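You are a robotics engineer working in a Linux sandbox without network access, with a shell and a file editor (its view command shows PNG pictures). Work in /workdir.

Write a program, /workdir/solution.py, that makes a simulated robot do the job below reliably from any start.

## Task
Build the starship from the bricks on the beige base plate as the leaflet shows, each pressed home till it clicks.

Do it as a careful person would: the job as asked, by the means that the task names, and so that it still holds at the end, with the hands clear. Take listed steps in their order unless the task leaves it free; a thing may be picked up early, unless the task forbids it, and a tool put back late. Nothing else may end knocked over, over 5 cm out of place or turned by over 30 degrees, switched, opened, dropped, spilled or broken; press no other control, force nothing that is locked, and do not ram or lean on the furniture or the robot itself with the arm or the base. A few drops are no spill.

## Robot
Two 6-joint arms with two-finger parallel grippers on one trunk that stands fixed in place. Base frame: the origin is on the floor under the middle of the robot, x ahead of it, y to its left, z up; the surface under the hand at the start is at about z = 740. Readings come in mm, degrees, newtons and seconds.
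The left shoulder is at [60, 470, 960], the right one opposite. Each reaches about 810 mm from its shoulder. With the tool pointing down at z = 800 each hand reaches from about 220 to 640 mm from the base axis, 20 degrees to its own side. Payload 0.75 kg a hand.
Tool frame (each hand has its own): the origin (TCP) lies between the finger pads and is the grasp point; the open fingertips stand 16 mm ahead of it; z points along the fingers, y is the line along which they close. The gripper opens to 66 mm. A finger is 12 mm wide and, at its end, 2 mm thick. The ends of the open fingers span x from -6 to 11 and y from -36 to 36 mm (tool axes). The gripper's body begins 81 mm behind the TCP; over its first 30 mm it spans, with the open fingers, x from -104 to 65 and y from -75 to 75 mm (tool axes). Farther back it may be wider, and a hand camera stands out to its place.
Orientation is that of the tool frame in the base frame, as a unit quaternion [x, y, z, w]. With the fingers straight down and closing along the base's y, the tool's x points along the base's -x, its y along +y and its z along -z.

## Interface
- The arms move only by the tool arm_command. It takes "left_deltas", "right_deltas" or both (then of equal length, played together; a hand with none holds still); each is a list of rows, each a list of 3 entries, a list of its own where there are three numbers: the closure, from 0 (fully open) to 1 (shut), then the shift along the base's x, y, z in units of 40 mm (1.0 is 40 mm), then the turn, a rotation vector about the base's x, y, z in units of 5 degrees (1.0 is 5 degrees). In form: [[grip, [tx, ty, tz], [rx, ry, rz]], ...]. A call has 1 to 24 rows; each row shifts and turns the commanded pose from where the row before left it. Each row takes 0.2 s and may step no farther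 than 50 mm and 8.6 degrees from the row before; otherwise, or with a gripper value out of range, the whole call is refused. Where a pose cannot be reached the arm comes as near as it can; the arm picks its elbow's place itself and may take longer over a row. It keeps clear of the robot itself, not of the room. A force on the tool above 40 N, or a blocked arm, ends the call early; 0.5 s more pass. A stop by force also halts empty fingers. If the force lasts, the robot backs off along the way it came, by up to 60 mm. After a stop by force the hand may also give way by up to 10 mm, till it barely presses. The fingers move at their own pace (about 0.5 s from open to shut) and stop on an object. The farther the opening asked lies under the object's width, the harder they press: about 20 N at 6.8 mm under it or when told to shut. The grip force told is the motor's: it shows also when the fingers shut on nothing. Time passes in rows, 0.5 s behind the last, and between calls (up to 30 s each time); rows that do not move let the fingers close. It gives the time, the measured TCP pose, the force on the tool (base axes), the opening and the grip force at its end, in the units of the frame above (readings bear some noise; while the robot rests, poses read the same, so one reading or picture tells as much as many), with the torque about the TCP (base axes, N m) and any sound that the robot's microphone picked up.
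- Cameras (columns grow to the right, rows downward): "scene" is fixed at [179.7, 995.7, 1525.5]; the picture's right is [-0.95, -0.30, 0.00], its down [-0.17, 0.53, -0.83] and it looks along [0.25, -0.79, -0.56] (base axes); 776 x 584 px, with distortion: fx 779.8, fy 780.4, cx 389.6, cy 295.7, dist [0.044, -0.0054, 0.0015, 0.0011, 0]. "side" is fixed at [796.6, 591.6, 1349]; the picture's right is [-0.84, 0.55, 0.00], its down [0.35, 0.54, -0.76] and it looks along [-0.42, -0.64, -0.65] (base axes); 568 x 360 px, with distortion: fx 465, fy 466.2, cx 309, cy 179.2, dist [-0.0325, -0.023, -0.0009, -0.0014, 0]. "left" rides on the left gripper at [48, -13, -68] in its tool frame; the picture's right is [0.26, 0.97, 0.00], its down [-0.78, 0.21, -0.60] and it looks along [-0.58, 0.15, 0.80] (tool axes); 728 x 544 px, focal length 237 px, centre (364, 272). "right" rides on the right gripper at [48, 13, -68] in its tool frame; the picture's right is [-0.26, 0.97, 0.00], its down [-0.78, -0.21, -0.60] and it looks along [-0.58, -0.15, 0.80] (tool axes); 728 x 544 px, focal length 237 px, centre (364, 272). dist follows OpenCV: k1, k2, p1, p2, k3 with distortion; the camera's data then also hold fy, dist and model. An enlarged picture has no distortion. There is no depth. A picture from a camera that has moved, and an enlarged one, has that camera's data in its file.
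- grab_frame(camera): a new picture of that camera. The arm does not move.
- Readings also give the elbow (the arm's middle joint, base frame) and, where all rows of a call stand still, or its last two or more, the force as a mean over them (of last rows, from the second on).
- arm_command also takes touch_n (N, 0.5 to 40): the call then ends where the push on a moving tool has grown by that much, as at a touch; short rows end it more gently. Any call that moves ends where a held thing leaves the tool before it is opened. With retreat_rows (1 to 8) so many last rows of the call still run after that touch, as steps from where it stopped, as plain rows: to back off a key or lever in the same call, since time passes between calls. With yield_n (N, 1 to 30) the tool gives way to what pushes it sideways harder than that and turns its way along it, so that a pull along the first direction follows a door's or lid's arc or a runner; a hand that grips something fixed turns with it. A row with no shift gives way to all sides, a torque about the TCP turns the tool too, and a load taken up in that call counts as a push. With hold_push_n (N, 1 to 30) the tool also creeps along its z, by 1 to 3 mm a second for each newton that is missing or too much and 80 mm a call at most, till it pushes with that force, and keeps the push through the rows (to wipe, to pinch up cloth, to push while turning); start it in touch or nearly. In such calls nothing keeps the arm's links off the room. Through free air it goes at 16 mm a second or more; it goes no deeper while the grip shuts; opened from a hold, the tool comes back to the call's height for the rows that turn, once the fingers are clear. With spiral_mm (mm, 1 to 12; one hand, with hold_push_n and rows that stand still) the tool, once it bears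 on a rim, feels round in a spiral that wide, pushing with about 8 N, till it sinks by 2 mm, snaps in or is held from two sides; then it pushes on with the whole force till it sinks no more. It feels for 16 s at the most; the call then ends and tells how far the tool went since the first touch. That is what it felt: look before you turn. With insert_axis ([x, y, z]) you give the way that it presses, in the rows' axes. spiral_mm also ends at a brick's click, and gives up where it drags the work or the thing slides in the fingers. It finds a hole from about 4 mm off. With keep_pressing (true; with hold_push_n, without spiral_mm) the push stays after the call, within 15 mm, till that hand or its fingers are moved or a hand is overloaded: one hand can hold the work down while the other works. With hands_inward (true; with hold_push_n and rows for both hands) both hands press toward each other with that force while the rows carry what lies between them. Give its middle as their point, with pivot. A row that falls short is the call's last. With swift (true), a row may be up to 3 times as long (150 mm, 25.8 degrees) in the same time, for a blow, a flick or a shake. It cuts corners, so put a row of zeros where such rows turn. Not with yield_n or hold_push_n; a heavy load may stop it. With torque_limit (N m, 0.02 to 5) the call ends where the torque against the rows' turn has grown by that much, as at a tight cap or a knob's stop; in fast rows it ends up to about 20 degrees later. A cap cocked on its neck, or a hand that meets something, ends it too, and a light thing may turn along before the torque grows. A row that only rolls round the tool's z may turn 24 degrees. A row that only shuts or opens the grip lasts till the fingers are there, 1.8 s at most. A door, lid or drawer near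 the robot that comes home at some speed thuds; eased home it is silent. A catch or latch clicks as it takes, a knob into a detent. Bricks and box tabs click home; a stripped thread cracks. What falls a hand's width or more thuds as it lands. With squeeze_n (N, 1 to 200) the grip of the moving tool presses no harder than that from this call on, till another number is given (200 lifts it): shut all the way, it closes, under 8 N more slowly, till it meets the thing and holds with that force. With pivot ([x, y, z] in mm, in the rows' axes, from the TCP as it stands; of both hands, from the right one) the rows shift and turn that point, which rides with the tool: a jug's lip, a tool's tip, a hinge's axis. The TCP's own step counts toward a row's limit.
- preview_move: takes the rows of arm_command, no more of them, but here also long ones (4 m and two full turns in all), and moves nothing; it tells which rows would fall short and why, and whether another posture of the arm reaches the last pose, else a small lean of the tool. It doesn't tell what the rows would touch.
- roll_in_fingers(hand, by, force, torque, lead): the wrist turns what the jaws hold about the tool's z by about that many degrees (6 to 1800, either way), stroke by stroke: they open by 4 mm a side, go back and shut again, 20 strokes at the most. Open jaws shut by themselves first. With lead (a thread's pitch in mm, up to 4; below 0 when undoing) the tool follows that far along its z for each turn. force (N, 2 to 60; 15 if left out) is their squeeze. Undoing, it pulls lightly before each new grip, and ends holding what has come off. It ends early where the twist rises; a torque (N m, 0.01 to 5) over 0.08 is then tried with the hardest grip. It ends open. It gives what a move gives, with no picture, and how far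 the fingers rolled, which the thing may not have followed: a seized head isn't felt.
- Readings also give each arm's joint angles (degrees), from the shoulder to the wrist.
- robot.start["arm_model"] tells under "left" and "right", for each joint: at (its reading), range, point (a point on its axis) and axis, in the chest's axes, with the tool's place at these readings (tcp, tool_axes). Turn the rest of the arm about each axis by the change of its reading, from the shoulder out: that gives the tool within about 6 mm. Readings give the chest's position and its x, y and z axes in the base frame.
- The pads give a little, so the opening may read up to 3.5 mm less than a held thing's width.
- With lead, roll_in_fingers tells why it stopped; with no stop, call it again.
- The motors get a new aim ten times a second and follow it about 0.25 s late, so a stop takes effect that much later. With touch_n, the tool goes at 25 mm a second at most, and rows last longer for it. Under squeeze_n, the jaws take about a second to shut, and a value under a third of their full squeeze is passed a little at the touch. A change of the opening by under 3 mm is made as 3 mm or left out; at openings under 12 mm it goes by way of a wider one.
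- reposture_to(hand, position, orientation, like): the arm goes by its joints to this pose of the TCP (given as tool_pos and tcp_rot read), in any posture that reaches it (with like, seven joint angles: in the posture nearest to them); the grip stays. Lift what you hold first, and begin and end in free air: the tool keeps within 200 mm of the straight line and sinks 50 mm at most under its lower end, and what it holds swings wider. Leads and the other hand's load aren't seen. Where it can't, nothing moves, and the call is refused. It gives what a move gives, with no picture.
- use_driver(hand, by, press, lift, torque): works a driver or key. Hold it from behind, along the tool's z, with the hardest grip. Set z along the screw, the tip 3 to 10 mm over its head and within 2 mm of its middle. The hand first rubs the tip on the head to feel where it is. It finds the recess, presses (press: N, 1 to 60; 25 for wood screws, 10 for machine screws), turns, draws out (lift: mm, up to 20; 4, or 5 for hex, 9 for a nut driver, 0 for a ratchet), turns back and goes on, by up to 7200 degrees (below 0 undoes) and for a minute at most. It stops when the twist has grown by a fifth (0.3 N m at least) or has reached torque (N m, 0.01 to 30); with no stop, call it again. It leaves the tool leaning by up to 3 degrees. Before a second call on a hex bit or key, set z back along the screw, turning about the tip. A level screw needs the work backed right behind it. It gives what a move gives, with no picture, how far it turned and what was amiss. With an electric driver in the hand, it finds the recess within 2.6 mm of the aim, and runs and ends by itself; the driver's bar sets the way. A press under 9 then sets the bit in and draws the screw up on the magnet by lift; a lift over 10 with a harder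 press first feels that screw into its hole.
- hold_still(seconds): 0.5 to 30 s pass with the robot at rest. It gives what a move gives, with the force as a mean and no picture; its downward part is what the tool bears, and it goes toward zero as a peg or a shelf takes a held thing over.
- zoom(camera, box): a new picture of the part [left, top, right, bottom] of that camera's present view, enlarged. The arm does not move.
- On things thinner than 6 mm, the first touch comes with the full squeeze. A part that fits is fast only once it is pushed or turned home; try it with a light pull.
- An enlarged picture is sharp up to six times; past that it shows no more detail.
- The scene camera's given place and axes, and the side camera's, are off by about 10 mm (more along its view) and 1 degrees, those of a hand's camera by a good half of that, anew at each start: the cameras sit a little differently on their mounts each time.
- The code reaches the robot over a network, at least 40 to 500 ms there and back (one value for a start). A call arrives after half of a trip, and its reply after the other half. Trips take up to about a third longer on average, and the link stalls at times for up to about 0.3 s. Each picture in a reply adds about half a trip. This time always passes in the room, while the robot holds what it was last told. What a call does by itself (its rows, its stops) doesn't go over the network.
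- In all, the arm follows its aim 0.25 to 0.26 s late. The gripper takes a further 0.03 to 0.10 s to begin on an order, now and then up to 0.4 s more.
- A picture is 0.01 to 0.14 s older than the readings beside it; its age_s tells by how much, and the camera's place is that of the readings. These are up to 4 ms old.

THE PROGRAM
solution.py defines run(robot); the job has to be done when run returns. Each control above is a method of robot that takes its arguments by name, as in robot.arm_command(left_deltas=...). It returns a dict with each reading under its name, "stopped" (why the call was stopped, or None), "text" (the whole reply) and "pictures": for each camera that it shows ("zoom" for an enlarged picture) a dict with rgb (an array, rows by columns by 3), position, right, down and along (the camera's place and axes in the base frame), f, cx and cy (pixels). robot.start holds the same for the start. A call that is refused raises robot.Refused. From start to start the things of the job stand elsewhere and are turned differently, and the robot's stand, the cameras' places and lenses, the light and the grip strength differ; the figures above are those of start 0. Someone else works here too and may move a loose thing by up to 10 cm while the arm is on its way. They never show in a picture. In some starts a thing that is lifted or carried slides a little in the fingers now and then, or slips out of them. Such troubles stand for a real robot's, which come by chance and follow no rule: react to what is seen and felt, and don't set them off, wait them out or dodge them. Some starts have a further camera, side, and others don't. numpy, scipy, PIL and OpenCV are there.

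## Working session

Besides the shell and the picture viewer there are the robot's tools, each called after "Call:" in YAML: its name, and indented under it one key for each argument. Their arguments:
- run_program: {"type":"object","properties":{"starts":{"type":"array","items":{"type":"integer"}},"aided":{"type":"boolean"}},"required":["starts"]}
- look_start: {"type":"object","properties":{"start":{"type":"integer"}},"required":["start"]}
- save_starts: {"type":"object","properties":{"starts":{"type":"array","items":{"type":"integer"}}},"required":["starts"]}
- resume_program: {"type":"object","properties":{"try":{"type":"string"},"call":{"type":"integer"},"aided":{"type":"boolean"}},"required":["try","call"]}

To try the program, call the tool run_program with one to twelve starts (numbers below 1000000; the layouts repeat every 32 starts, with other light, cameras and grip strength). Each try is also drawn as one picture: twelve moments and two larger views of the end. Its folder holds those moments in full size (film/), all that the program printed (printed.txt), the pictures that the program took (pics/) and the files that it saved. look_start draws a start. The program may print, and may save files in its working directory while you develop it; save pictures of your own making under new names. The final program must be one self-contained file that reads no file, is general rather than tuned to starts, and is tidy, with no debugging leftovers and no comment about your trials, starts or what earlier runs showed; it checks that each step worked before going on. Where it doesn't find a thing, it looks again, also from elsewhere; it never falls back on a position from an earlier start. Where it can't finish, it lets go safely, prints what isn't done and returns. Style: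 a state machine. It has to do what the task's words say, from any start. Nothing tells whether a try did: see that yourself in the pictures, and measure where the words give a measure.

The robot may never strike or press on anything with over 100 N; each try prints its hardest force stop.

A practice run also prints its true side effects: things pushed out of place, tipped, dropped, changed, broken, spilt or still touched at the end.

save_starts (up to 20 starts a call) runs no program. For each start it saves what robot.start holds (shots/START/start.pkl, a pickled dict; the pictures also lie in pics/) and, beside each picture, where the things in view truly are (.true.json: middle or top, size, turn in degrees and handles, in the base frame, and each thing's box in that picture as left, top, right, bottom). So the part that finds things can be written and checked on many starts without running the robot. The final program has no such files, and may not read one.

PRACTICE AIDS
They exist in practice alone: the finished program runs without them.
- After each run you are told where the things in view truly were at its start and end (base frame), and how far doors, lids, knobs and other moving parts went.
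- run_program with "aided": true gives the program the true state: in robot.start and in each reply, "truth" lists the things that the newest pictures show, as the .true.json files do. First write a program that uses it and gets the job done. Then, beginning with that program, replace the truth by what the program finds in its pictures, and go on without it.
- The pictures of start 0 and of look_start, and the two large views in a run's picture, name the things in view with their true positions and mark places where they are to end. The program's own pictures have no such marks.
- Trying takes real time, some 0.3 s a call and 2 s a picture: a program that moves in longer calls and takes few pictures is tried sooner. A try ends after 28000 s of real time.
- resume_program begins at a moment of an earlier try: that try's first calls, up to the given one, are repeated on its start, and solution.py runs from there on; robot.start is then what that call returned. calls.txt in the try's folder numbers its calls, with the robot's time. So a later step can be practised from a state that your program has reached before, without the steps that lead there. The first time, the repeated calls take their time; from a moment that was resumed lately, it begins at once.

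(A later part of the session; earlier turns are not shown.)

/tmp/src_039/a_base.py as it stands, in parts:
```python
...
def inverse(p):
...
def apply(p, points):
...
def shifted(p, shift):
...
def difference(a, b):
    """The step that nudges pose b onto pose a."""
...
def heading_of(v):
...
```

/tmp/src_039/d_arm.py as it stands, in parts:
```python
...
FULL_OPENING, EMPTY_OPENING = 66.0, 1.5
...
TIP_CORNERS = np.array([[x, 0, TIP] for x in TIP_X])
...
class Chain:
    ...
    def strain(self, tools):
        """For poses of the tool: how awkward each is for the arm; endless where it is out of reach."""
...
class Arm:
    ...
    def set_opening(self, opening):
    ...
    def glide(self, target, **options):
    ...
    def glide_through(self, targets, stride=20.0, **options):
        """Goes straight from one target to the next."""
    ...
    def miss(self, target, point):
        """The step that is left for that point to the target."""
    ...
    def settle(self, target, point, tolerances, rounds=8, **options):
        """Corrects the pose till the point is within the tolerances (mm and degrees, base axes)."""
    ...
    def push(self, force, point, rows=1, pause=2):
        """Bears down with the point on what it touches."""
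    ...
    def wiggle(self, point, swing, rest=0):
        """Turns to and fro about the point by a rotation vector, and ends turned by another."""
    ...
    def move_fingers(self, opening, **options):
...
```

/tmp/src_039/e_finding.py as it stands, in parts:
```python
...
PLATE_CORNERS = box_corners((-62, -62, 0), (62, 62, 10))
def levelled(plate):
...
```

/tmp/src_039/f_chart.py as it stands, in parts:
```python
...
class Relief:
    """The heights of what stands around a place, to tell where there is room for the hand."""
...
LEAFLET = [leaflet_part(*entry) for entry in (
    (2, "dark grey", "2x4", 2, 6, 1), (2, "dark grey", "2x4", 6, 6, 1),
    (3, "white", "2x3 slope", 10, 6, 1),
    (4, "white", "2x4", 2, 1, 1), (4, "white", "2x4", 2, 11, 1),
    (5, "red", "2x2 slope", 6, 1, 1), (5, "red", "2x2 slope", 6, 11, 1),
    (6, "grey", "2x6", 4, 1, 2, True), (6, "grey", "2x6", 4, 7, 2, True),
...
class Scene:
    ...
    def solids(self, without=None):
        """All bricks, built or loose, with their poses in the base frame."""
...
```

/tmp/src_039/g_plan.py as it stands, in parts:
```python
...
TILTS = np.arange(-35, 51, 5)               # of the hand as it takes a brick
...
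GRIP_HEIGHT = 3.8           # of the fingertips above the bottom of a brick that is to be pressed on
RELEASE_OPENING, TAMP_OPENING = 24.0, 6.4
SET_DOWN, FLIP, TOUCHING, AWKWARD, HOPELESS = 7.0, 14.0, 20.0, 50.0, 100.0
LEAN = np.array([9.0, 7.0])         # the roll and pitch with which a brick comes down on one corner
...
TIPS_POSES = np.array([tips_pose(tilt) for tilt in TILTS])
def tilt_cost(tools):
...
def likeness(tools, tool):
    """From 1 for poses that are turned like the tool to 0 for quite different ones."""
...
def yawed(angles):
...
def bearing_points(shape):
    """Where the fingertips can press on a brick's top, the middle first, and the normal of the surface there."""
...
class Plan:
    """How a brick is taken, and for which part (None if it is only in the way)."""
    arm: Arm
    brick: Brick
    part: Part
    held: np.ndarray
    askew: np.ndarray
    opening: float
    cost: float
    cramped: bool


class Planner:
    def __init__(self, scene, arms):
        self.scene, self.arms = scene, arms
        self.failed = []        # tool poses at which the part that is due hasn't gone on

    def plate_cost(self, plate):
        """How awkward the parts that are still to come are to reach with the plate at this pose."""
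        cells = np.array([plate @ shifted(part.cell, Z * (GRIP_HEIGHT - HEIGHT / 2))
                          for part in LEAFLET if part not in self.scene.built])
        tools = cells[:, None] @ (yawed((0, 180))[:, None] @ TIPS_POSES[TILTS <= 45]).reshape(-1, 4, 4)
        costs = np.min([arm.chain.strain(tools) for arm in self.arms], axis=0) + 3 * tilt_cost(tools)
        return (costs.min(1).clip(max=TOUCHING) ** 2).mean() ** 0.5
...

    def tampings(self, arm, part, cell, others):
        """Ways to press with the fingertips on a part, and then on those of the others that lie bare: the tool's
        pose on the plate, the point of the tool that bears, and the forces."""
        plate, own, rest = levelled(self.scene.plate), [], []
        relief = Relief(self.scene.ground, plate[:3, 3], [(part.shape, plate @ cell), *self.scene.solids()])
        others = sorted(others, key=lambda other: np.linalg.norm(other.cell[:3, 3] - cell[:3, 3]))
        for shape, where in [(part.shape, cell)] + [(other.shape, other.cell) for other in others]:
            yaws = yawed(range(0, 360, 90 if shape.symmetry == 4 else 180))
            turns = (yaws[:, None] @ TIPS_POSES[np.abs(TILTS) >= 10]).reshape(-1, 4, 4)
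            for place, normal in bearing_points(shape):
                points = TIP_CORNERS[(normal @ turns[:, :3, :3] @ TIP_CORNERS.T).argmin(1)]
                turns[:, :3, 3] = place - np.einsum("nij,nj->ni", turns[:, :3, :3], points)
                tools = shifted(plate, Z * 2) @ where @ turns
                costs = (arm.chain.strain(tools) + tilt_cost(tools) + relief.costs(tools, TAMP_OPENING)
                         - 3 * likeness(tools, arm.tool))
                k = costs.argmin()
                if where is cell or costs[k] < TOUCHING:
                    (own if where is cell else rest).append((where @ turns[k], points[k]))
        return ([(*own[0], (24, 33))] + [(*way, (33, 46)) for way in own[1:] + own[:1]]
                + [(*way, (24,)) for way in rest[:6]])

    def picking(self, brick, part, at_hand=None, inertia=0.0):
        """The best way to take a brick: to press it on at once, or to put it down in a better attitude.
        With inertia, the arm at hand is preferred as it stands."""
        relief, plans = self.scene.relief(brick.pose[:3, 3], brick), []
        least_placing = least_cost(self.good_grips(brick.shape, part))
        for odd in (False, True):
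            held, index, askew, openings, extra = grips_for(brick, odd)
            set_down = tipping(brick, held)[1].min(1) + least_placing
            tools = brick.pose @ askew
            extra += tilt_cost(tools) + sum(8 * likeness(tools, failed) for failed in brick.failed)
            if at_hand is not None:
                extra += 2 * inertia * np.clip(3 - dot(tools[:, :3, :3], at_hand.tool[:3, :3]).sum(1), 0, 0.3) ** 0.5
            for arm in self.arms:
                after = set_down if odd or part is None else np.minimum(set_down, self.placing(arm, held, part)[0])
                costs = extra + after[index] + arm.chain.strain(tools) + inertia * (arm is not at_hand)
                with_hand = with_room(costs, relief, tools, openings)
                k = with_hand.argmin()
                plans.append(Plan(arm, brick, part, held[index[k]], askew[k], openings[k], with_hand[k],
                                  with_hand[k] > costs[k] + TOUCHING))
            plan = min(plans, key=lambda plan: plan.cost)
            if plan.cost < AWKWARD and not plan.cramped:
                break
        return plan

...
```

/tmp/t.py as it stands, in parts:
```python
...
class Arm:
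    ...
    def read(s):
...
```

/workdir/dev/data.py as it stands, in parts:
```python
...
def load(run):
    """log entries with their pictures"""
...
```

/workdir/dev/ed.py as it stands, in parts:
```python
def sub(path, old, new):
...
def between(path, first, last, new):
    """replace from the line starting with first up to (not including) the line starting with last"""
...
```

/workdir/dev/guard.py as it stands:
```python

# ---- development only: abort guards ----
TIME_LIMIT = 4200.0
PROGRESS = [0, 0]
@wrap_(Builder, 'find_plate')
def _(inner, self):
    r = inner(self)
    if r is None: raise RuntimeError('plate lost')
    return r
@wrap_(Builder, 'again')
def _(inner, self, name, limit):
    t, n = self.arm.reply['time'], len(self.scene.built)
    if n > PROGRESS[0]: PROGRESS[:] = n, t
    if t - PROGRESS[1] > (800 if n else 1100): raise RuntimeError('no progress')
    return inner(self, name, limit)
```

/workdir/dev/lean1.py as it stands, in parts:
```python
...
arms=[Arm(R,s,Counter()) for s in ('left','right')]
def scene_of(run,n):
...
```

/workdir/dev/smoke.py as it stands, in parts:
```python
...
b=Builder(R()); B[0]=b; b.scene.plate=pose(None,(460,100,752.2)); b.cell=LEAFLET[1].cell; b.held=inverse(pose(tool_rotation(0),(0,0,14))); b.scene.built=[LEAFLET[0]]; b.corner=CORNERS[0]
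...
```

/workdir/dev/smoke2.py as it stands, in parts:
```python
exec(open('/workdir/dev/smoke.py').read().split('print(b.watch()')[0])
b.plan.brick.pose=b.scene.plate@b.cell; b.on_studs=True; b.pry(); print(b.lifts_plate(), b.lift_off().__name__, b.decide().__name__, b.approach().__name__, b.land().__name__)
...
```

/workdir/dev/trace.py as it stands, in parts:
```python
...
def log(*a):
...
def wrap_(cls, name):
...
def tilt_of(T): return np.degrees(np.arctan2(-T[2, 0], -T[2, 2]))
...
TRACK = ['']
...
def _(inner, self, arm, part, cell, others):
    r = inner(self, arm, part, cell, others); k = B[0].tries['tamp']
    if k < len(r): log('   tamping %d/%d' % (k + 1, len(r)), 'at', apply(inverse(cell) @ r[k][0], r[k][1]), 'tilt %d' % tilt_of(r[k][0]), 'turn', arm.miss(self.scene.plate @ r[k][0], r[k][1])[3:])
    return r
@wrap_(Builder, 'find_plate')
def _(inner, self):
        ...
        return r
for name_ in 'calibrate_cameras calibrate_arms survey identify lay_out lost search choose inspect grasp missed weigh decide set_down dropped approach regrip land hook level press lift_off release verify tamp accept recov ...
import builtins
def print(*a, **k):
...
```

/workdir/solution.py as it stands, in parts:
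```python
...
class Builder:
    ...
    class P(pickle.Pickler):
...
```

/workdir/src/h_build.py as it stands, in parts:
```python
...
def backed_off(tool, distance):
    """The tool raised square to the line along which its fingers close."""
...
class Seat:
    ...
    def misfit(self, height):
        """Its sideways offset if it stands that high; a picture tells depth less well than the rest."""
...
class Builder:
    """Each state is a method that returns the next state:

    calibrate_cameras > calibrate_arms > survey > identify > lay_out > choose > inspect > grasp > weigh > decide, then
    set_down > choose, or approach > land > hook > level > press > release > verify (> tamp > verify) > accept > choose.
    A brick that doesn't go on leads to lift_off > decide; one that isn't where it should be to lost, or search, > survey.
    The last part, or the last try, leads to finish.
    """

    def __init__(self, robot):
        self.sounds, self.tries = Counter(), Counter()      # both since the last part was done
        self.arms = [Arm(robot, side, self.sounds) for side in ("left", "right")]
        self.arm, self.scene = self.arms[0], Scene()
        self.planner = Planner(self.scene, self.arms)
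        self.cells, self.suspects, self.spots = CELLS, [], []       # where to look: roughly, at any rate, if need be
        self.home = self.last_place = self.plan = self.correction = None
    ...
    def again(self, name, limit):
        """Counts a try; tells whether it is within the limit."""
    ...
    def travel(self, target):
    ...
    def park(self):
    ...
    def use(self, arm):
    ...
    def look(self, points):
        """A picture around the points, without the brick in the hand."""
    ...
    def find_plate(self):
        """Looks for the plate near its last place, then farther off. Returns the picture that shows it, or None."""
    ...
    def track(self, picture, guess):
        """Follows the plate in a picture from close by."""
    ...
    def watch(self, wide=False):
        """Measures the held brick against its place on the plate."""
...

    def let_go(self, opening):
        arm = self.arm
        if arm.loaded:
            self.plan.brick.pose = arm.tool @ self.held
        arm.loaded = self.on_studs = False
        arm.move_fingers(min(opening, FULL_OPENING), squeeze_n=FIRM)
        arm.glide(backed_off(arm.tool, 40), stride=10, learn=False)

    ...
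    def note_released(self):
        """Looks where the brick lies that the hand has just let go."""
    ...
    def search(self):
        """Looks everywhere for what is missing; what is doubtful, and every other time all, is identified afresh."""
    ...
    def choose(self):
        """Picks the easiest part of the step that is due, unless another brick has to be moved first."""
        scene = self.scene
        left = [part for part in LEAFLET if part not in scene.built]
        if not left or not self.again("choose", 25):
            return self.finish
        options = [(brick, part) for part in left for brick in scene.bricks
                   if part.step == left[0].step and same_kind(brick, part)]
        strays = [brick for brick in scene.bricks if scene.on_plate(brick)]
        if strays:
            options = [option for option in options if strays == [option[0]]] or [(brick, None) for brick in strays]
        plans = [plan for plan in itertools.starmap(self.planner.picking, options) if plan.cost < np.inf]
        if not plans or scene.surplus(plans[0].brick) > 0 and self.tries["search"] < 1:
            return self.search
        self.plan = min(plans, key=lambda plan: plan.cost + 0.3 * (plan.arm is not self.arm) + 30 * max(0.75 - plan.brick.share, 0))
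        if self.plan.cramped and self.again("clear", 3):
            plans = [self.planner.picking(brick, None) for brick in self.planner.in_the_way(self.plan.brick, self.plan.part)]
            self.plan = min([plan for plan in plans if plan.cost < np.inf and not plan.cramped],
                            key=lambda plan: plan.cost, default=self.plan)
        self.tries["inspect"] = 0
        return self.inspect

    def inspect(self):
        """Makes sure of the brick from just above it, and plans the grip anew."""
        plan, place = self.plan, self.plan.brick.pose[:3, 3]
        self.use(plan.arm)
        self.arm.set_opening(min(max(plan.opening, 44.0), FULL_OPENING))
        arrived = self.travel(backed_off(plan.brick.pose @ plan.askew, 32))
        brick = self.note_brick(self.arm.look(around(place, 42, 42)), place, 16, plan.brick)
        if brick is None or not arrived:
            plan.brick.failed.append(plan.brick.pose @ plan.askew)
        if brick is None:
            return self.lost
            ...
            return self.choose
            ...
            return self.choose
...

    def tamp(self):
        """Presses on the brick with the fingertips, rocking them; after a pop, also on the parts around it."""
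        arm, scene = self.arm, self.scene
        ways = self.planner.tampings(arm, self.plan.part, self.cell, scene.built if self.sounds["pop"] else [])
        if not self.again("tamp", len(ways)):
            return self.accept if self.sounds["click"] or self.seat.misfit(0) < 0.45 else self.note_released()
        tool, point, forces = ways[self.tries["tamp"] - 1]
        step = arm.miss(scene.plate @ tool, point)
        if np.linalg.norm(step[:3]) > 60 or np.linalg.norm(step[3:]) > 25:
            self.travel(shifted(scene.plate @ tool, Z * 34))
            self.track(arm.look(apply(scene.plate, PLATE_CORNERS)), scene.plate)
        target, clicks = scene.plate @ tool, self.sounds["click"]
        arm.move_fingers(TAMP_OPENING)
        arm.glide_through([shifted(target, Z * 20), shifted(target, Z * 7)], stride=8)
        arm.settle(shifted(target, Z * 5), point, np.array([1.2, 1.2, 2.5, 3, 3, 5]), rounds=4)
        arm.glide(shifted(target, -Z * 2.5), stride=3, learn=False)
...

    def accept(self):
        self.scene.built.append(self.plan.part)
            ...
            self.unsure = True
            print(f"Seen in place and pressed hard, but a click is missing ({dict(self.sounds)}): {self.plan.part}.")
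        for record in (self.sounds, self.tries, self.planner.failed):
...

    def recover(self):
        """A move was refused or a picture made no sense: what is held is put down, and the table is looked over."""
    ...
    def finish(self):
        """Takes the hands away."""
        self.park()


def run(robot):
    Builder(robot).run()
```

```bash
cd /workdir; cat > /tmp/w/slope3.py <<'EOF'
import glob,re
for d in sorted(glob.glob('runs/039_start*')+glob.glob('runs/041_start*')+glob.glob('runs/035_start*')):
    L=open(d+'/log.txt').read().split('\n')
    cur=None; out=[]
    for l in L:
        m=re.search(r'GRASP t=\d+ (.*?) for (\w+)',l)
        if m: cur=(m.group(1),m.group(2)); ev=[]
        if cur and cur[0]=='white 2x3 slope':
            if 'tamping' in l: ev.append('T'+re.search(r'at \[ *(\S+)',l).group(1))
            if 'HEARD' in l: ev.append('click' if 'click' in l else 'pop' if 'pop' in l else '?')
            if 'wiggle' in l: ev.append('w')
            if ' push ' in l: ev.append('p'+l.split('push ')[1].split()[0])
            if 'DRAG' in l: ev.append('DRAG')
            if 'ACCEPT' in l: out.append((cur[1],' '.join(ev))); cur=None
    print(d[5:],out)
EOF
python3 /tmp/w/slope3.py; cat src/b_shapes.py | sed -n 1,156p
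```

```text
035_start64 [('3', 'p15 p21 p2 T0. click p24 p0'), ('13', 'w p15 p21 p2 T0. p24 click w p0')]
035_start66 [('3', 'p15 p21 p2 T0. p24 w p33 w p0 T-4.7 p33 click w p0')]
035_start68 [('3', 'p15 p21 p2 T-0. p24 w p33 w p0 T-4.7 click p33 p0'), ('13', 'p15 p21 p2 T0. p24 click w p0')]
035_start75 [('3', 'p15 p21 p2 T0. click p24 p0'), ('13', 'p15 click p21 p2 T0. p24 w p33 w p0')]
035_start76 [('3', 'p15 p2 T-0. click p24 p0'), ('13', 'p15 p21 p2 T0. p24 click w p0')]
035_start77 [('3', 'p15 p21 p2 T-0. p24 w p33 w p0 T-4.7 click p33 p0')]
035_start79 [('3', 'p15 click p21 p2'), ('13', 'p15 p21 p2 T0. p24 click w p0')]
035_start82 [('3', 'p15 p21 p2 T0. p24 click w p0'), ('13', 'w p15 p21 p2 DRAG T0. p24 click w p0')]
035_start84 [('3', 'p15 p21 p2 T-0. click p24 p0'), ('13', 'p15 p21 p2 T0. p24 click w p0')]
035_start85 [('3', 'p15 click p21 p2'), ('13', 'p15 p21 p2 T0. p24 click w p0')]
035_start90 [('3', 'p15 p2 T-0. click p24 p0'), ('13', 'p15 p21 p2 T0. p24 click w p0')]
035_start92 [('3', 'w p15 p21 p2 T-0. click p24 p0'), ('13', 'p15 p21 p2 T-0. p24 click w p0')]
039_start130 [('3', 'p15 p21 p2 T0. p24 w p33 w p0 T-4.7 p33 click w p0'), ('13', 'p15 p2 T0. click p24 p0')]
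039_start133 [('3', 'p15 p21 p2 T-0. p24 w p33 w p0 T-4.7 click p33 p0'), ('13', 'p15 p2 T-0. p24 click w p0')]
039_start134 [('3', 'p15 p21 p2 T-0. p24 w p33 w p0 T-4.7 click p33 p0'), ('13', 'p15 p21 p2 T0. p24 click w p0')]
039_start135 [('3', 'p15 p2 T0. click p24 p0'), ('13', 'p15 p21 p2 T0. p24 click w p0')]
039_start141 [('3', 'p15 p2 T0. click p24 p0'), ('13', 'p15 p21 p2 T0. p24 click w p0')]
039_start142 [('3', 'p15 p21 p2 T0. p24 click w p0'), ('13', 'p15 p21 p2 T0. click p24 p0')]
039_start147 [('3', 'p15 click p21 p2'), ('13', 'p15 p21 p2 T0. p24 click w p0')]
039_start152 [('3', 'p15 click p21 p2'), ('13', 'p15 p21 p2 T0. p24 click w p0')]
039_start158 [('3', 'p15 p21 p2 T0. click p24 p0'), ('13', 'p15 p21 p2 T0. click p24 p0')]
039_start159 [('3', 'p15 p21 p2 T0. click p24 p0'), ('13', 'w p15 p21 p2 T0. p24 click w p0')]
039_start176 [('3', 'p15 click p21 p2'), ('13', 'p15 p21 p2 T0. p24 click w p0')]
039_start177 [('3', 'p15 p21 p2 T0. click p24 p0'), ('13', 'p15 p21 p2 T0. click p24 p0')]
041_start192 [('3', 'p15 p21 p2 T0. click p24 p0'), ('13', 'p15 p21 p2 T0. p24 click w p0')]
041_start193 [('3', 'p15 p2 T0. p24 w p33 w p0 T-4.7 p33 click w p0'), ('13', 'p15 p21 p2 T0. click p24 p0')]
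041_start195 [('3', 'p15 click p21 p2'), ('13', 'click p15 pop p21 p2 click DRAG pop T0. p24 click w p0 T-4.7 p33 p0 T4.7 p33 w p46 p0 T0. p33 w p46 p0 T13.4 p24 w p0 T25.3 click p24 p0')]
041_start196 [('3', 'p15 p21 p2 T-0. p24 w p33 w p0 T-4.7 click p33 p0'), ('13', 'p15 p21 p2 T0. p24 click w p0')]
041_start200 [('3', 'p15 click p21 p2'), ('13', 'p15 click p21 p2')]
041_start201 [('3', 'p15 p21 p2 T0. click p24 p0'), ('13', 'p15 p21 p2 T0. click p24 p0')]
041_start202 [('3', 'p15 p21 p2 T0. click p24 p0'), ('13', 'p15 p21 p2 DRAG T0. p24 click w p0')]
041_start203 [('3', 'p15 p21 p2 T-0. p24 click w p0'), ('13', 'p15 p21 p2 T0. click p24 p0')]
041_start204 [('3', 'p15 p2 T-0. click p24 p0'), ('13', 'p15 p21 p2 T0. p24 click w p0')]
041_start207 [('3', 'p15 p2 T0. click p24 p0'), ('13', 'w w p15 p21 p2 T0. p24 click w p0')]
041_start210 [('3', 'p15 click p21 p2'), ('13', 'p15 p21 p2 T0. p24 click w p0')]
041_start212 [('3', 'p15 p21 p2 T-0. click p24 p0'), ('13', 'p15 p21 p2 T0. click p24 p0')]

# ---------------------------------------------------------------------------
# Shapes: the edges that a camera can see of a brick, the plate or a finger
# ---------------------------------------------------------------------------

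PITCH, HEIGHT, STUD_RADIUS, STUD_HEIGHT = 8.0, 9.6, 2.35, 1.7
PLATE_STUDS, PLATE_THICKNESS = 14, 3.2
WALL, LIP, PLAY = 1.55, 3.2, 0.1


class Solid:
    """A convex body with studs on top, and points along its edges."""

    def __init__(self, corners, studs=(), smooth=False, spacing=1.0):
        self.corners = np.array(corners, float)
        self.low, self.high = self.corners.min(0), self.corners.max(0)
        self.studs = np.array(studs, float).reshape(-1, 2)
        self.smooth = smooth
        hull = ConvexHull(self.corners)
        self.planes = np.unique(hull.equations.round(6), axis=0)
        self.rows = []
        for s, (simplex, around) in enumerate(zip(hull.simplices, hull.neighbors)):
            for k, other in enumerate(around):
                first, second = hull.equations[[s, other], :3]
                if other > s and first @ second < 0.97:
                    self.add_line(*self.corners[np.delete(simplex, k)], first, second, spacing)
        top = self.high[2]
        for x, y in self.studs:
            self.add_circle((x, y, top + STUD_HEIGHT), STUD_RADIUS, Z)
            self.add_circle((x, y, top), STUD_RADIUS, Z, hollow=True)
        self.gather()

    def add_line(self, a, b, first, second, spacing=1.0, detail=False):
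        a, b = np.array(a, float), np.array(b, float)
        length = np.linalg.norm(b - a)
        count = max(1, round(length / spacing))
        for t in (np.arange(count) + 0.5) / count:
            self.rows.append([*(a + t * (b - a)), *(b - a) / length, *first, *second, length / count, False, detail])

    def add_circle(self, middle, radius, facing, hollow=False, walled=True, count=12):
        for a in np.arange(count) * 2 * np.pi / count:
            out = np.array([np.cos(a), np.sin(a), 0])
            self.rows.append([*(middle + radius * out), -out[1], out[0], 0, *facing, *(out if walled else facing),
                              2 * np.pi * radius / count, hollow, True])

    def gather(self):
        rows = np.array(self.rows, float)
        self.points, self.tangents, self.first, self.second = (rows[:, k:k + 3] for k in (0, 3, 6, 9))
        self.lengths, self.hollow, self.detail = rows[:, 12], rows[:, 13] > 0, rows[:, 14] > 0

    def hides(self, eye, points, margin=0.0):
        """Which of the points lie behind this body, seen from the eye (all in its own frame)."""
        normals, offsets = self.planes[:, :3], self.planes[:, 3] - margin
        at_point, at_eye = points @ normals.T + offsets + 0.05, normals @ eye + offsets + 0.05
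        crossing = at_point / np.where(np.abs(at_point - at_eye) < 1e-9, 1e-9, at_point - at_eye)
        enter = np.where(at_point > at_eye, crossing, 0).max(1).clip(min=0)
        leave = np.where(at_point <= at_eye, crossing, 1).min(1).clip(max=1)
        return enter < leave

    def faces_met(self, eye, rays):
        """The normal of the face that each ray from the eye meets first."""
        normals, rates = self.planes[:, :3], rays @ self.planes[:, :3].T
        entries = -(normals @ eye + self.planes[:, 3]) / np.minimum(rates, -1e-9)
        return normals[np.where(rates < 0, entries, -np.inf).argmax(1)]

    def contains(self, points, margin=0.0):
        return (points @ self.planes[:, :3].T + self.planes[:, 3]).max(-1) < margin

    def studs_hide(self, eye, points):
        """Which of the points lie behind one of the studs."""
        hidden = np.zeros(len(points), bool)
        if not 0 < len(self.studs) <= 12:
            return hidden
        rays = eye - points
        rise = np.where(np.abs(rays[:, 2]) < 1e-6, 1e-6, rays[:, 2])
        for height in (0.5, 1.1, STUD_HEIGHT - 0.05):
            t = (self.high[2] + height - points[:, 2]) / rise
            spots = points[:, None, :2] + (t[:, None] * rays[:, :2])[:, None] - self.studs
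            hidden |= (t > 0) & ((spots ** 2).sum(2).min(1) < (STUD_RADIUS - 0.1) ** 2)
        return hidden

    def edges(self, eye):
        """Points, tangents, weights and 'is a detail' of the edges that face the eye (in the body's frame)."""
        rays = unit(eye - self.points)
        a, b = (self.first * rays).sum(1), (self.second * rays).sum(1)
        seen = np.where(self.hollow, np.minimum(a, b) > 0.15, np.maximum(a, b) > 0.03)
        seen[seen] = ~(self.hides(eye, self.points[seen]) | self.studs_hide(eye, self.points[seen]))
        far_rim_of_stud = self.detail & (b < 0) & (a > 0.3)
        weights = self.lengths * np.linalg.norm(np.cross(self.tangents, rays), axis=1)
        weights *= np.where(far_rim_of_stud, 0.4, 1.0)
        found = self.points[seen], self.tangents[seen], weights[seen], self.detail[seen]
        reach = np.linalg.norm(eye[:2])
        if not self.smooth or reach < 2 * self.high[0]:
            return found
        angles = np.arctan2(eye[1], eye[0]) + np.array([-1, 1]) * np.arccos(self.high[0] / reach)
        flanks = np.array([[self.high[0] * np.cos(t), self.high[0] * np.sin(t), z]
                           for t in angles for z in np.linspace(self.low[2] + 0.6, self.high[2] - 0.6, 8)])
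        extra = flanks, np.tile(Z, (16, 1)), np.full(16, 1.2 * reach / np.linalg.norm(eye)), np.zeros(16, bool)
        return tuple(np.concatenate(pair) for pair in zip(found, extra))


def box_corners(low, high):
    return np.array(list(itertools.product(*zip(low, high))), float)


def stud_grid(along, across):
    return [((i - (along - 1) / 2) * PITCH, (j - (across - 1) / 2) * PITCH)
            for i in range(along) for j in range(across)]


def complete(shape):
    """Adds the hull around a solid and its studs, and a sparse set of points on its edges."""
    top = shape.high[2] + STUD_HEIGHT
    caps = [(x + STUD_RADIUS * np.cos(a), y + STUD_RADIUS * np.sin(a), top)
            for x, y in shape.studs for a in np.arange(8) * np.pi / 4]
    hull = ConvexHull(np.vstack([shape.corners, caps]))
    shape.extremes, shape.outer = hull.points[hull.vertices], np.unique(hull.equations.round(6), axis=0)
    shape.outline = np.vstack([shape.extremes, shape.points[~shape.detail]])
    return shape


def brick_shape(name, length, form):
    """A brick two studs wide. Its origin is the middle of its body; a slope falls toward +x."""
    x, y, z = length * PITCH / 2 - PLAY, PITCH - PLAY, HEIGHT / 2
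    studs = stud_grid(length, 2)
    if form == "round":
        ring = np.arange(40) * np.pi / 20
        corners = [(y * np.cos(a), y * np.sin(a), h) for a in ring for h in (-z, z)]
    elif form == "slope":
        profile = [(-x, -z), (x, -z), (x, LIP - z), (PITCH - x - PLAY, z), (-x, z)]
        corners, studs = [(u, v, w) for u, w in profile for v in (-y, y)], studs[:2]
    else:
        corners = box_corners((-x, -y, -z), (x, y, z))
    shape = Solid(corners, studs, smooth=form == "round")
    if form == "round":
        shape.add_circle((0, 0, -z), y - WALL, -Z, walled=False, count=32)
    else:
        inner = np.array([(1, 1), (-1, 1), (-1, -1), (1, -1)]) * (x - WALL, y - WALL)
        for a, b in zip(inner, np.roll(inner, 1, axis=0)):
            shape.add_line((*a, -z), (*b, -z), -Z, -Z, detail=True)
    for (u, _), radius in itertools.product(stud_grid(length - 1, 1), (3.25, STUD_RADIUS)):
        shape.add_circle((u, 0, -z), radius, -Z, walled=False)
    shape.gather()
    shape.name, shape.form, shape.length = name, form, length
    shape.symmetry = 1 if form == "slope" else 4 if length == 2 else 2
    shape.middle = X * (1.0 - length) * (form == "slope")
    shape.mass_centre = shape.middle + Z * (0.5 if form == "slope" else 1.7)
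    return complete(shape)


SHAPES = {name: brick_shape(name, length, form) for name, length, form in (
    ("2x2", 2, "box"), ("2x3", 3, "box"), ("2x4", 4, "box"), ("2x6", 6, "box"),
    ("2x2 slope", 2, "slope"), ("2x3 slope", 3, "slope"), ("round", 2, "round"))}
PLATE_HALF = PLATE_STUDS * PITCH / 2 - PLAY
PLATE = complete(Solid(box_corners((-PLATE_HALF, -PLATE_HALF, -PLATE_THICKNESS), (PLATE_HALF, PLATE_HALF, 0)),
                       stud_grid(PLATE_STUDS, PLATE_STUDS)))
```

```bash
cd /workdir; rm -rf /tmp/src_041; cp -r src /tmp/src_041; cat dev/ed.py; cat dev/lean1.py | head -30; cat dev/smoke.py | head -40; cat dev/snap.py
```

```text
def sub(path, old, new):
    path = '/workdir/' + path; s = open(path).read(); assert s.count(old) == 1, (path, old, s.count(old)); open(path, 'w').write(s.replace(old, new))
def between(path, first, last, new):
    """replace from the line starting with first up to (not including) the line starting with last"""
    path = '/workdir/' + path; s = open(path).read(); assert s.count(first) == 1, (first, s.count(first)); a = s.index(first); b = s.index(last, a + 1) if last else len(s)
    open(path, 'w').write(s[:a] + new + s[b:])
from env import *
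start=pickle.load(open('/workdir/shots/6/start.pkl','rb'))
class R: start=start
arms=[Arm(R,s,Counter()) for s in ('left','right')]
def scene_of(run,n):
    sc=Scene(); sc.board,sc.rim,sc.clutter,sc.ground,sc.board_corners=pickle.load(open(f'/workdir/runs/{run}/scene.pkl','rb'))
    st=[m for m in pickle.load(open(f'/workdir/runs/{run}/pics.pkl','rb')) if m['n']>=n][0]['before']
    sc.plate=st['plate']; sc.bricks=[Brick(c,SHAPES[n],p) for c,n,p in st['bricks']]; sc.built=[LEAFLET[k] for k in st['built']]; return sc
def tilt_of(T): return np.degrees(np.arctan2(-T[2, 0], -T[2, 2]))
def show(p):
    T=p.brick.pose@p.askew; return '%s %.1f%s tilt %d head %d roll %d turn %d open %d tips z %s'%(p.arm.side,p.cost,'!'*int(p.cramped),tilt_of(T),heading_of(-T[:3,0]),np.degrees(np.arcsin(T[2,1])),np.linalg.norm(difference(p.held,p.askew)[3:]),p.opening,[apply(T,finger_corners(p.opening,s)[:4])[:,2].min().round(1) for s in (-1,1)])
if __name__=='__main__':
    sc=scene_of('032_start44',1352); pl=Planner(sc,arms); b=sc.bricks[0]; print(b.pose, sc.board_corners)
    for RAISE in (0,0.03,0.06,0.1):
        t=time.time(); print(RAISE,show(pl.picking(b,LEAFLET[-1])),time.time()-t)
import pickle,os,sys,types
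os.chdir('/tmp'); src=open('/workdir/solution.py').read(); m=types.ModuleType('s'); sys.modules['s']=m; exec(compile(src,'s','exec'),m.__dict__); globals().update({k:v for k,v in m.__dict__.items() if k[:2]!='__'})
st=pickle.load(open('/workdir/shots/6/start.pkl','rb'))
class R:
    start=st; t=0
    class Refused(Exception): pass
    def arm_command(self,**k): R.t+=0.1; return dict(st,stopped=None,time=R.t,text="")
    reposture_to=arm_command
    def zoom(self,camera,box): return dict(pictures={'zoom':st['pictures'][camera]},time=R.t)
b=Builder(R()); B[0]=b; b.scene.plate=pose(None,(460,100,752.2)); b.cell=LEAFLET[1].cell; b.held=inverse(pose(tool_rotation(0),(0,0,14))); b.scene.built=[LEAFLET[0]]; b.corner=CORNERS[0]
b.plan=Plan(b.arm,Brick('white',SHAPES['2x4'],np.eye(4)),LEAFLET[1],None,None,0,0,False); b.arm.loaded=True; b.home=b.scene.plate
print(b.watch(), b.watch(True), b.measure_hold([b.held,b.held])); b.arm.loaded=False
b.spots=[np.array([400.,200,752]),np.array([450.,250,752])]; print(b.identify().__name__, b.choose().__name__); print(open('/tmp/log.txt').read()[-500:])


# ---- development only: snapshots of the state, for resuming ----
import io, zlib, base64, pickle
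BIG = ('ground', 'board', 'rim', 'clutter')
def freeze(b):
    special = {id(b.arm.robot): ('robot',), id(PLATE): ('plate',), **{id(s): ('shape', n) for n, s in SHAPES.items()}, **{id(p): ('part', k) for k, p in enumerate(LEAFLET)},
               **{id(getattr(b.scene, n)): ('big', n) for n in BIG if getattr(b.scene, n) is not None}, **{id(a.lens.rgb): ('rgb', a.lens.rgb.shape) for a in b.arms},
               **{id(a.lens.free): ('free', a.lens.free.shape) for a in b.arms}, **{id(a.reply): ('reply',) for a in b.arms}}
    class P(pickle.Pickler):
        def persistent_id(self, o):
            if isinstance(o, type) and globals().get(o.__name__) is o and o is not Counter: return ('cls', o.__name__)
            return special.get(id(o))
    f = io.BytesIO(); P(f, 4).dump(b); return f.getvalue()
def thaw(data, big, robot):
    class U(pickle.Unpickler):
        def persistent_load(self, p):
            k = p[0]
            return (robot if k == 'robot' else PLATE if k == 'plate' else SHAPES[p[1]] if k == 'shape' else LEAFLET[p[1]] if k == 'part' else big[p[1]] if k == 'big' else
                    np.zeros(p[1], np.uint8) if k == 'rgb' else np.ones(p[1], np.uint8) if k == 'free' else dict(robot.start, stopped=None) if k == 'reply' else globals()[p[1]])
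    return U(io.BytesIO(data)).load()
```

```bash
cd /workdir; grep -h "HEARD" runs/041_start*/log.txt runs/039_start*/log.txt runs/035_start*/log.txt runs/036_start*/log.txt | sed 's/^\[[0-9]*\] *//' | sed 's/[0-9.]\+/N/g' | sort | uniq -c | sort -rn | head -20
```

```text
    877 HEARD click
     13 HEARD pop
      6 HEARD pop, click
      2 HEARD click, click
      1 HEARD pop, pop
      1 HEARD pop, click, pop, click
```

```bash
cd /workdir/dev; cat > /tmp/w/edit42.py <<'EOF'
import sys; sys.path.insert(0,'/workdir/dev')
from ed import *
sub('src/g_plan.py', '''    cramped: bool


class Planner:''', '''    cramped: bool


@dataclass
class Touch:
    """A way to press on a brick with the fingertips: the tool's pose on the plate, and its point that bears."""
    arm: Arm
    tool: np.ndarray
    point: np.ndarray
    on_slope: bool
    cost: float


class Planner:''')
between('src/g_plan.py', '    def tampings(self', '    def picking(self', '''    def touches(self, arm, shape, cell, relief):
        """The best way to press on each of the bearing points of a brick that sits on the plate."""
        plate, yaws = levelled(self.scene.plate), yawed(range(0, 360, 90 if shape.symmetry == 4 else 180))
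        turns = (yaws[:, None] @ TIPS_POSES[np.abs(TILTS) >= 10]).reshape(-1, 4, 4)
        for place, normal in bearing_points(shape):
            points = TIP_CORNERS[(normal @ turns[:, :3, :3] @ TIP_CORNERS.T).argmin(1)]
            turns[:, :3, 3] = place - np.einsum("nij,nj->ni", turns[:, :3, :3], points)
            tools = shifted(plate, Z * 2) @ cell @ turns
            costs = (arm.chain.strain(tools) + tilt_cost(tools) + relief.costs(tools, TAMP_OPENING)
                     - 3 * likeness(tools, arm.tool))
            k = costs.argmin()
            yield Touch(arm, cell @ turns[k], points[k], normal[2] < 0.99, costs[k])

    def tampings(self, arm, part, cell, others):
        """Ways to press on a part, and then on those of the others that lie bare, each with its forces."""
        plate = levelled(self.scene.plate)
        relief = Relief(self.scene.ground, plate[:3, 3], [(part.shape, plate @ cell), *self.scene.solids()])
        own = list(self.touches(arm, part.shape, cell, relief))
        rest = [touch for other in sorted(others, key=lambda other: np.linalg.norm(other.cell[:3, 3] - cell[:3, 3]))
                for touch in self.touches(arm, other.shape, other.cell, relief) if touch.cost < TOUCHING]
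        return ([(own[0], (24, 33))] + [(touch, (33, 46)) for touch in own[1:] + own[:1]]
                + [(touch, (24,)) for touch in rest[:6]])

    def last_touch(self, part, at_hand):
        """A way to press on a level spot of a built part; None if none lies bare."""
        relief = self.scene.relief(self.scene.plate[:3, 3])
        return next((touch for arm in sorted(self.arms, key=lambda arm: arm is not at_hand)
                     for touch in self.touches(arm, part.shape, part.cell, relief)
                     if touch.cost < TOUCHING and not touch.on_slope), None)

''')
between('src/h_build.py', '    def tamp(self):', '    def accept(self):', '''    def tamp(self):
        """Presses on the brick with the fingertips, rocking them; after a pop, also on the parts around it."""
        arm, scene = self.arm, self.scene
        ways = self.planner.tampings(arm, self.plan.part, self.cell, scene.built if self.sounds["pop"] else [])
        if not self.again("tamp", len(ways)):
            return self.accept if self.sounds["click"] or self.seat.misfit(0) < 0.45 else self.note_released()
        touch, forces = ways[self.tries["tamp"] - 1]
        step = arm.miss(scene.plate @ touch.tool, touch.point)
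        if np.linalg.norm(step[:3]) > 60 or np.linalg.norm(step[3:]) > 25:
            self.hover(touch)
        self.bear_on(touch, forces, rocking=True)
        self.travel(backed_off(scene.plate @ self.cell @ inverse(self.held), 40))
        return self.verify

''')
sub('src/h_build.py', '''    def let_go(self, opening):''', '''    def hover(self, touch):
        """Takes the open hand to above a place on the ship. Tells whether the plate is seen from there."""
        self.use(touch.arm)
        self.arm.set_opening(LOOK_OPENING)
        arrived = self.travel(shifted(self.scene.plate @ touch.tool, Z * 34))
        return self.track(self.arm.look(apply(self.scene.plate, PLATE_CORNERS)), self.scene.plate) and arrived

    def bear_on(self, touch, forces, rocking=False):
        """Presses with the fingertips, with one force after the other till there is a click."""
        arm, point, target, clicks = self.arm, touch.point, self.scene.plate @ touch.tool, self.sounds["click"]
        arm.move_fingers(TAMP_OPENING)
        arm.glide_through([shifted(target, Z * 20), shifted(target, Z * 7)], stride=8)
        arm.settle(shifted(target, Z * 5), point, np.array([1.2, 1.2, 2.5, 3, 3, 5]), rounds=4)
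        arm.glide(shifted(target, -Z * 2.5), stride=3, learn=False)
        for force in forces:
            if not arm.push(force, point) or self.sounds["click"] > clicks:
                break
            if rocking and not arm.wiggle(point, 5 * np.cross(target[:3, 1], Z)) or self.sounds["click"] > clicks:
                break
        arm.push(0, point, pause=0)
        arm.glide(shifted(target, Z * 20), stride=12, learn=False, pause=0)
        arm.set_opening(LOOK_OPENING)

    def let_go(self, opening):''')
sub('src/h_build.py', 'min(max(plan.opening, 44.0), FULL_OPENING)', 'min(max(plan.opening, LOOK_OPENING), FULL_OPENING)')
sub('src/g_plan.py', 'RELEASE_OPENING, TAMP_OPENING = 24.0, 6.4', 'LOOK_OPENING, RELEASE_OPENING, TAMP_OPENING = 44.0, 24.0, 6.4')
sub('src/h_build.py', '''        if not left or not self.again("choose", 25):
            return self.finish
''', '''        if not left:
            return self.go_over
        if not self.again("choose", 25):
            return self.finish
''')
sub('src/h_build.py', '''print(f"Seen in place and pressed hard, but a click is missing ({dict(self.sounds)}): {self.plan.part}.")''',
 '''print(f"Seen in its place and pressed hard, but a click is missing: {self.plan.part}.")''')
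sub('src/h_build.py', '''    def recover(self):''', '''    def go_over(self):
        """A part that has come loose looks like the others, so each that lies bare is pressed once more."""
        if not self.again("go over", 3):
            return self.finish
        pops = self.sounds["pop"]
        for part in self.scene.built:
            touch = self.planner.last_touch(part, self.arm)
            if touch is not None and (self.hover(touch) or self.find_plate() is not None and self.hover(touch)):
                self.bear_on(touch, (24,))
        return self.go_over if self.sounds["pop"] > pops else self.finish

    def recover(self):''')
sub('src/h_build.py', '''    The last part, or the last try, leads to finish.
''', '''    The last part leads to go_over > finish; the last try for any part, to finish.
''')
sub('src/h_build.py', '''        """Takes the hands away."""
        self.park()
''', '''        """Takes the hands away."""
        if self.sounds["pop"] > self.sounds["click"]:
            print("Not done: a part was heard to come loose, and not to click home again.")
        self.park()
''')
sub('dev/trace.py', "accept recover finish'", "accept go_over recover finish'")
sub('dev/trace.py', """'at', apply(inverse(cell) @ r[k][0], r[k][1]), 'tilt %d' % tilt_of(r[k][0]), 'turn', arm.miss(self.scene.plate @ r[k][0], r[k][1])[3:])
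    return r
""", """'at', apply(inverse(cell) @ r[k][0].tool, r[k][0].point), 'tilt %d' % tilt_of(r[k][0].tool), 'turn', arm.miss(self.scene.plate @ r[k][0].tool, r[k][0].point)[3:])
    return r
@wrap_(Planner, 'last_touch')
def _(inner, self, part, at_hand):
    r = inner(self, part, at_hand)
    if r: log('   last touch', part, r.arm.side, 'cost %.1f' % r.cost, 'tilt %d' % tilt_of(r.tool), 't=%d' % at_hand.reply['time'], 'drift', difference(self.scene.plate, B[0].home)[[0, 1, 5]])
    return r
@wrap_(Builder, 'hover')
def _(inner, self, touch):
    r = inner(self, touch); log('   hover', r, TRACK[0]); return r
""")
EOF
python3 /tmp/w/edit42.py; cd ..; ./build.sh; cat dev/env.py | head -20
cd dev; cat > /tmp/w/lt.py <<'EOF'
import sys; sys.path.insert(0,'/workdir/dev')
from lean1 import *
import glob
for d in sorted(glob.glob('/workdir/runs/041_start*')):
    run=os.path.basename(d); P=pickle.load(open(d+'/pics.pkl','rb'))
    sc=scene_of(run,P[-1]['n']); sc.built=list(LEAFLET); sc.bricks=[]; pl=Planner(sc,arms)
    at=arms[P[-1]['side']=='right']; t=time.time(); out=[]
    for k,p in enumerate(LEAFLET):
        r=pl.last_touch(p,at)
        if r: at=r.arm; out.append('%d:%s%.0f/%d'%(k,r.arm.side[0],r.cost,tilt_of(r.tool)))
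    print(run,sc.plate[:2,3].round(),round(heading_of(sc.plate[:3,0])),' '.join(out),'%.1fs'%(time.time()-t))
EOF
python3 /tmp/w/lt.py
```

```text
2586 solution.py
import glob, pickle, json, time, sys, os
for _f in sorted(glob.glob(os.environ.get('SRC','/workdir/src')+'/*.py')): exec(compile(open(_f).read(),_f,'exec'))
from data import load
from mont import mont
from truth import truth
np.set_printoptions(precision=2,suppress=True,linewidth=170)
def campose(c):
    return pose(Rotation.from_matrix(np.array([c['right'],c['down'],c['along']]).T).as_matrix(),c['position'])
def pic_of(e):
    c=e['cam']; return Picture(cv2.imread(e['file'])[...,::-1].copy(),c['f'],(c['cx']-0.5,c['cy']-0.5),campose(c))
def reading(e):
    h=e['side']; return pose(Rotation.from_quat(e['last'][h+'_tcp_rot']).as_matrix(),e['last'][h+'_tool_pos'])
def draw(pic,parts,where,im=None,col=(255,0,255),blockers=(),gain=1):
    if im is None: im=np.clip(np.float32(pic.rgb[...,::-1])*gain,0,255).astype(np.uint8).copy()
    P=visible_edges(pic,parts,where,blockers)[0]
    for u in pic.project(apply(where,P)):
        x,y=np.round(u).astype(int)
        if 0<=x<im.shape[1] and 0<=y<im.shape[0]: im[y,x]=col; im[y,min(x+1,im.shape[1]-1)]=col
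    return im
def run_pics(folder):
041_start192 [458.  88.] -20 5:l1/10 6:l1/10 7:l2/-10 8:l1/10 11:l-1/10 12:l1/-10 13:l-1/-10 14:l4/10 15:l-1/10 16:l-1/10 17:l-1/10 0.4s
041_start193 [461.   7.] 0 5:r2/10 6:l1/10 7:r1/14 8:l1/14 11:l3/29 12:l9/50 13:l3/-10 14:l5/20 15:l2/25 16:l5/29 17:l-2/10 0.3s
041_start195 [474. -86.] 13 5:r1/10 6:r1/10 7:r1/10 8:r5/-10 11:r-1/10 12:r-2/-10 13:r4/-10 14:r3/10 15:r-2/10 16:r-2/10 17:r-2/10 0.4s
041_start196 [455. -31.] 3 5:r0/10 6:r14/14 7:r1/10 8:l2/20 11:l11/45 12:r-1/-10 13:r9/45 14:r3/10 15:r-1/14 16:r-2/10 17:r1/20 0.3s
041_start200 [ 447. -134.] 9 5:r0/10 6:r0/10 7:r1/10 8:r1/-10 11:r-2/10 12:r-2/-10 13:r-2/-10 14:r3/10 15:r-2/-10 16:r-2/-10 17:r-2/-10 0.3s
041_start201 [ 472. -141.] -3 5:r0/10 6:r0/10 7:r1/10 8:r1/-10 11:r-2/10 12:r-2/-10 13:r-2/-10 14:r3/10 15:r-2/10 16:r-2/-10 17:r-2/10 0.3s
041_start202 [490. -95.] 2 5:r0/10 6:r2/10 7:r1/10 11:r-1/10 12:r-2/-10 13:r10/50 14:r2/10 15:r-2/10 16:r-2/10 17:r-2/10 0.3s
041_start203 [ 485. -135.] 44 5:r3/10 6:r3/10 7:r1/-10 8:r1/-10 11:r0/10 12:r0/-10 13:r0/-10 14:r4/10 15:r0/10 16:r0/10 17:r0/10 0.4s
041_start204 [463. -70.] 1 5:r0/10 6:r3/10 7:r1/10 8:l5/25 11:r-1/10 12:r-2/-10 13:r10/50 14:r3/10 15:r-2/10 16:r-2/-10 17:r-1/10 0.3s
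041_start207 [504. -81.] 83 5:r15/14 6:r3/10 8:r-2/10 11:r2/20 12:r10/50 13:r2/-10 14:r5/14 15:r1/14 16:r2/20 17:r1/10 0.3s
041_start210 [515. -44.] 75 6:r5/10 8:r2/20 11:r3/29 12:r9/45 13:r8/10 14:r5/25 15:r2/25 16:r3/29 17:r1/14 0.4s
041_start212 [485. -57.] 7 5:r0/10 6:r12/14 7:r1/10 8:l6/25 11:r0/20 12:r-0/-10 13:r10/50 14:r3/10 15:r-1/14 16:r-2/10 17:r-0/20 0.3s
```

```bash
cd /workdir/dev; cat > /tmp/w/edit42b.py <<'EOF'
import sys; sys.path.insert(0,'/workdir/dev')
from ed import *
sub('src/g_plan.py', 'SET_DOWN, FLIP, TOUCHING, AWKWARD, HOPELESS = 7.0, 14.0, 20.0, 50.0, 100.0', 'SET_DOWN, ROOMY, FLIP, TOUCHING, AWKWARD, HOPELESS = 7.0, 8.0, 14.0, 20.0, 50.0, 100.0')
sub('src/g_plan.py', 'if touch.cost < TOUCHING and not touch.on_slope), None)', 'if touch.cost < ROOMY and not touch.on_slope), None)')
sub('src/g_plan.py', 'None if none lies bare."""', 'None if the hand has no easy access to one."""')
EOF
python3 /tmp/w/edit42b.py; python3 /tmp/w/lt.py; cd ..; ./build.sh dev/snap.py dev/trace.py dev/guard.py dev/timing.py; cd dev; cat > smoke2.py <<'EOF'
exec(open('/workdir/dev/smoke.py').read().split("print(b.watch()")[0])
b.arm.loaded=False; b.scene.built=list(LEAFLET); b.track=lambda *a: True
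print(b.choose().__name__, b.go_over().__name__)
b.scene.built=[LEAFLET[0]]; b.sounds['pop']=1; b.seat=type('S',(),dict(misfit=lambda s,h:0))()
for k in range(9): print(b.tamp().__name__, end=' ')
print(b.accept().__name__); b.sounds['pop']=1; b.finish()
print(open('/tmp/log.txt').read()[-2500:])
EOF
python3 smoke2.py
```

```text
041_start192 [458.  88.] -20 5:l1/10 6:l1/10 7:l2/-10 8:l1/10 11:l-1/10 12:l1/-10 13:l-1/-10 14:l4/10 15:l-1/10 16:l-1/10 17:l-1/10 0.5s
041_start193 [461.   7.] 0 5:r2/10 6:l1/10 7:r1/14 8:l1/14 11:l3/29 13:l3/-10 14:l5/20 15:l2/25 16:l5/29 17:l-2/10 0.3s
041_start195 [474. -86.] 13 5:r1/10 6:r1/10 7:r1/10 8:r5/-10 11:r-1/10 12:r-2/-10 13:r4/-10 14:r3/10 15:r-2/10 16:r-2/10 17:r-2/10 0.4s
041_start196 [455. -31.] 3 5:r0/10 6:l6/10 7:r1/10 8:l2/20 11:r0/20 12:r-1/-10 14:r3/10 15:r-1/14 16:r-2/10 17:r1/20 0.3s
041_start200 [ 447. -134.] 9 5:r0/10 6:r0/10 7:r1/10 8:r1/-10 11:r-2/10 12:r-2/-10 13:r-2/-10 14:r3/10 15:r-2/-10 16:r-2/-10 17:r-2/-10 0.4s
041_start201 [ 472. -141.] -3 5:r0/10 6:r0/10 7:r1/10 8:r1/-10 11:r-2/10 12:r-2/-10 13:r-2/-10 14:r3/10 15:r-2/10 16:r-2/-10 17:r-2/10 0.3s
041_start202 [490. -95.] 2 5:r0/10 6:r2/10 7:r1/10 11:r-1/10 12:r-2/-10 14:r2/10 15:r-2/10 16:r-2/10 17:r-2/10 0.4s
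041_start203 [ 485. -135.] 44 5:r3/10 6:r3/10 7:r1/-10 8:r1/-10 11:r0/10 12:r0/-10 13:r0/-10 14:r4/10 15:r0/10 16:r0/10 17:r0/10 0.5s
041_start204 [463. -70.] 1 5:r0/10 6:r3/10 7:r1/10 8:l5/25 11:r-1/10 12:r-2/-10 14:r3/10 15:r-2/10 16:r-2/-10 17:r-1/10 0.4s
041_start207 [504. -81.] 83 6:r3/10 8:r-2/10 11:r2/20 13:r2/-10 14:r5/14 15:r1/14 16:r2/20 17:r1/10 0.4s
041_start210 [515. -44.] 75 6:r5/10 8:r2/20 11:r3/29 13:r8/10 14:r5/25 15:r2/25 16:r3/29 17:r1/14 0.4s
041_start212 [485. -57.] 7 5:r0/10 7:r1/10 8:l6/25 11:r0/20 12:r-0/-10 14:r3/10 15:r-1/14 16:r-2/10 17:r-0/20 0.4s
2805 solution.py
Traceback (most recent call last):
  File "/workdir/dev/smoke2.py", line 3, in <module>
    print(b.choose().__name__, b.go_over().__name__)
          ~~~~~~~~^^
  File "s", line 2620, in g
  File "s", line 2738, in _
  File "s", line 2600, in freeze
_pickle.PicklingError: Can't pickle <function <lambda> at 0x7f4469d8dd00>: attribute lookup <lambda> on __main__ failed
```

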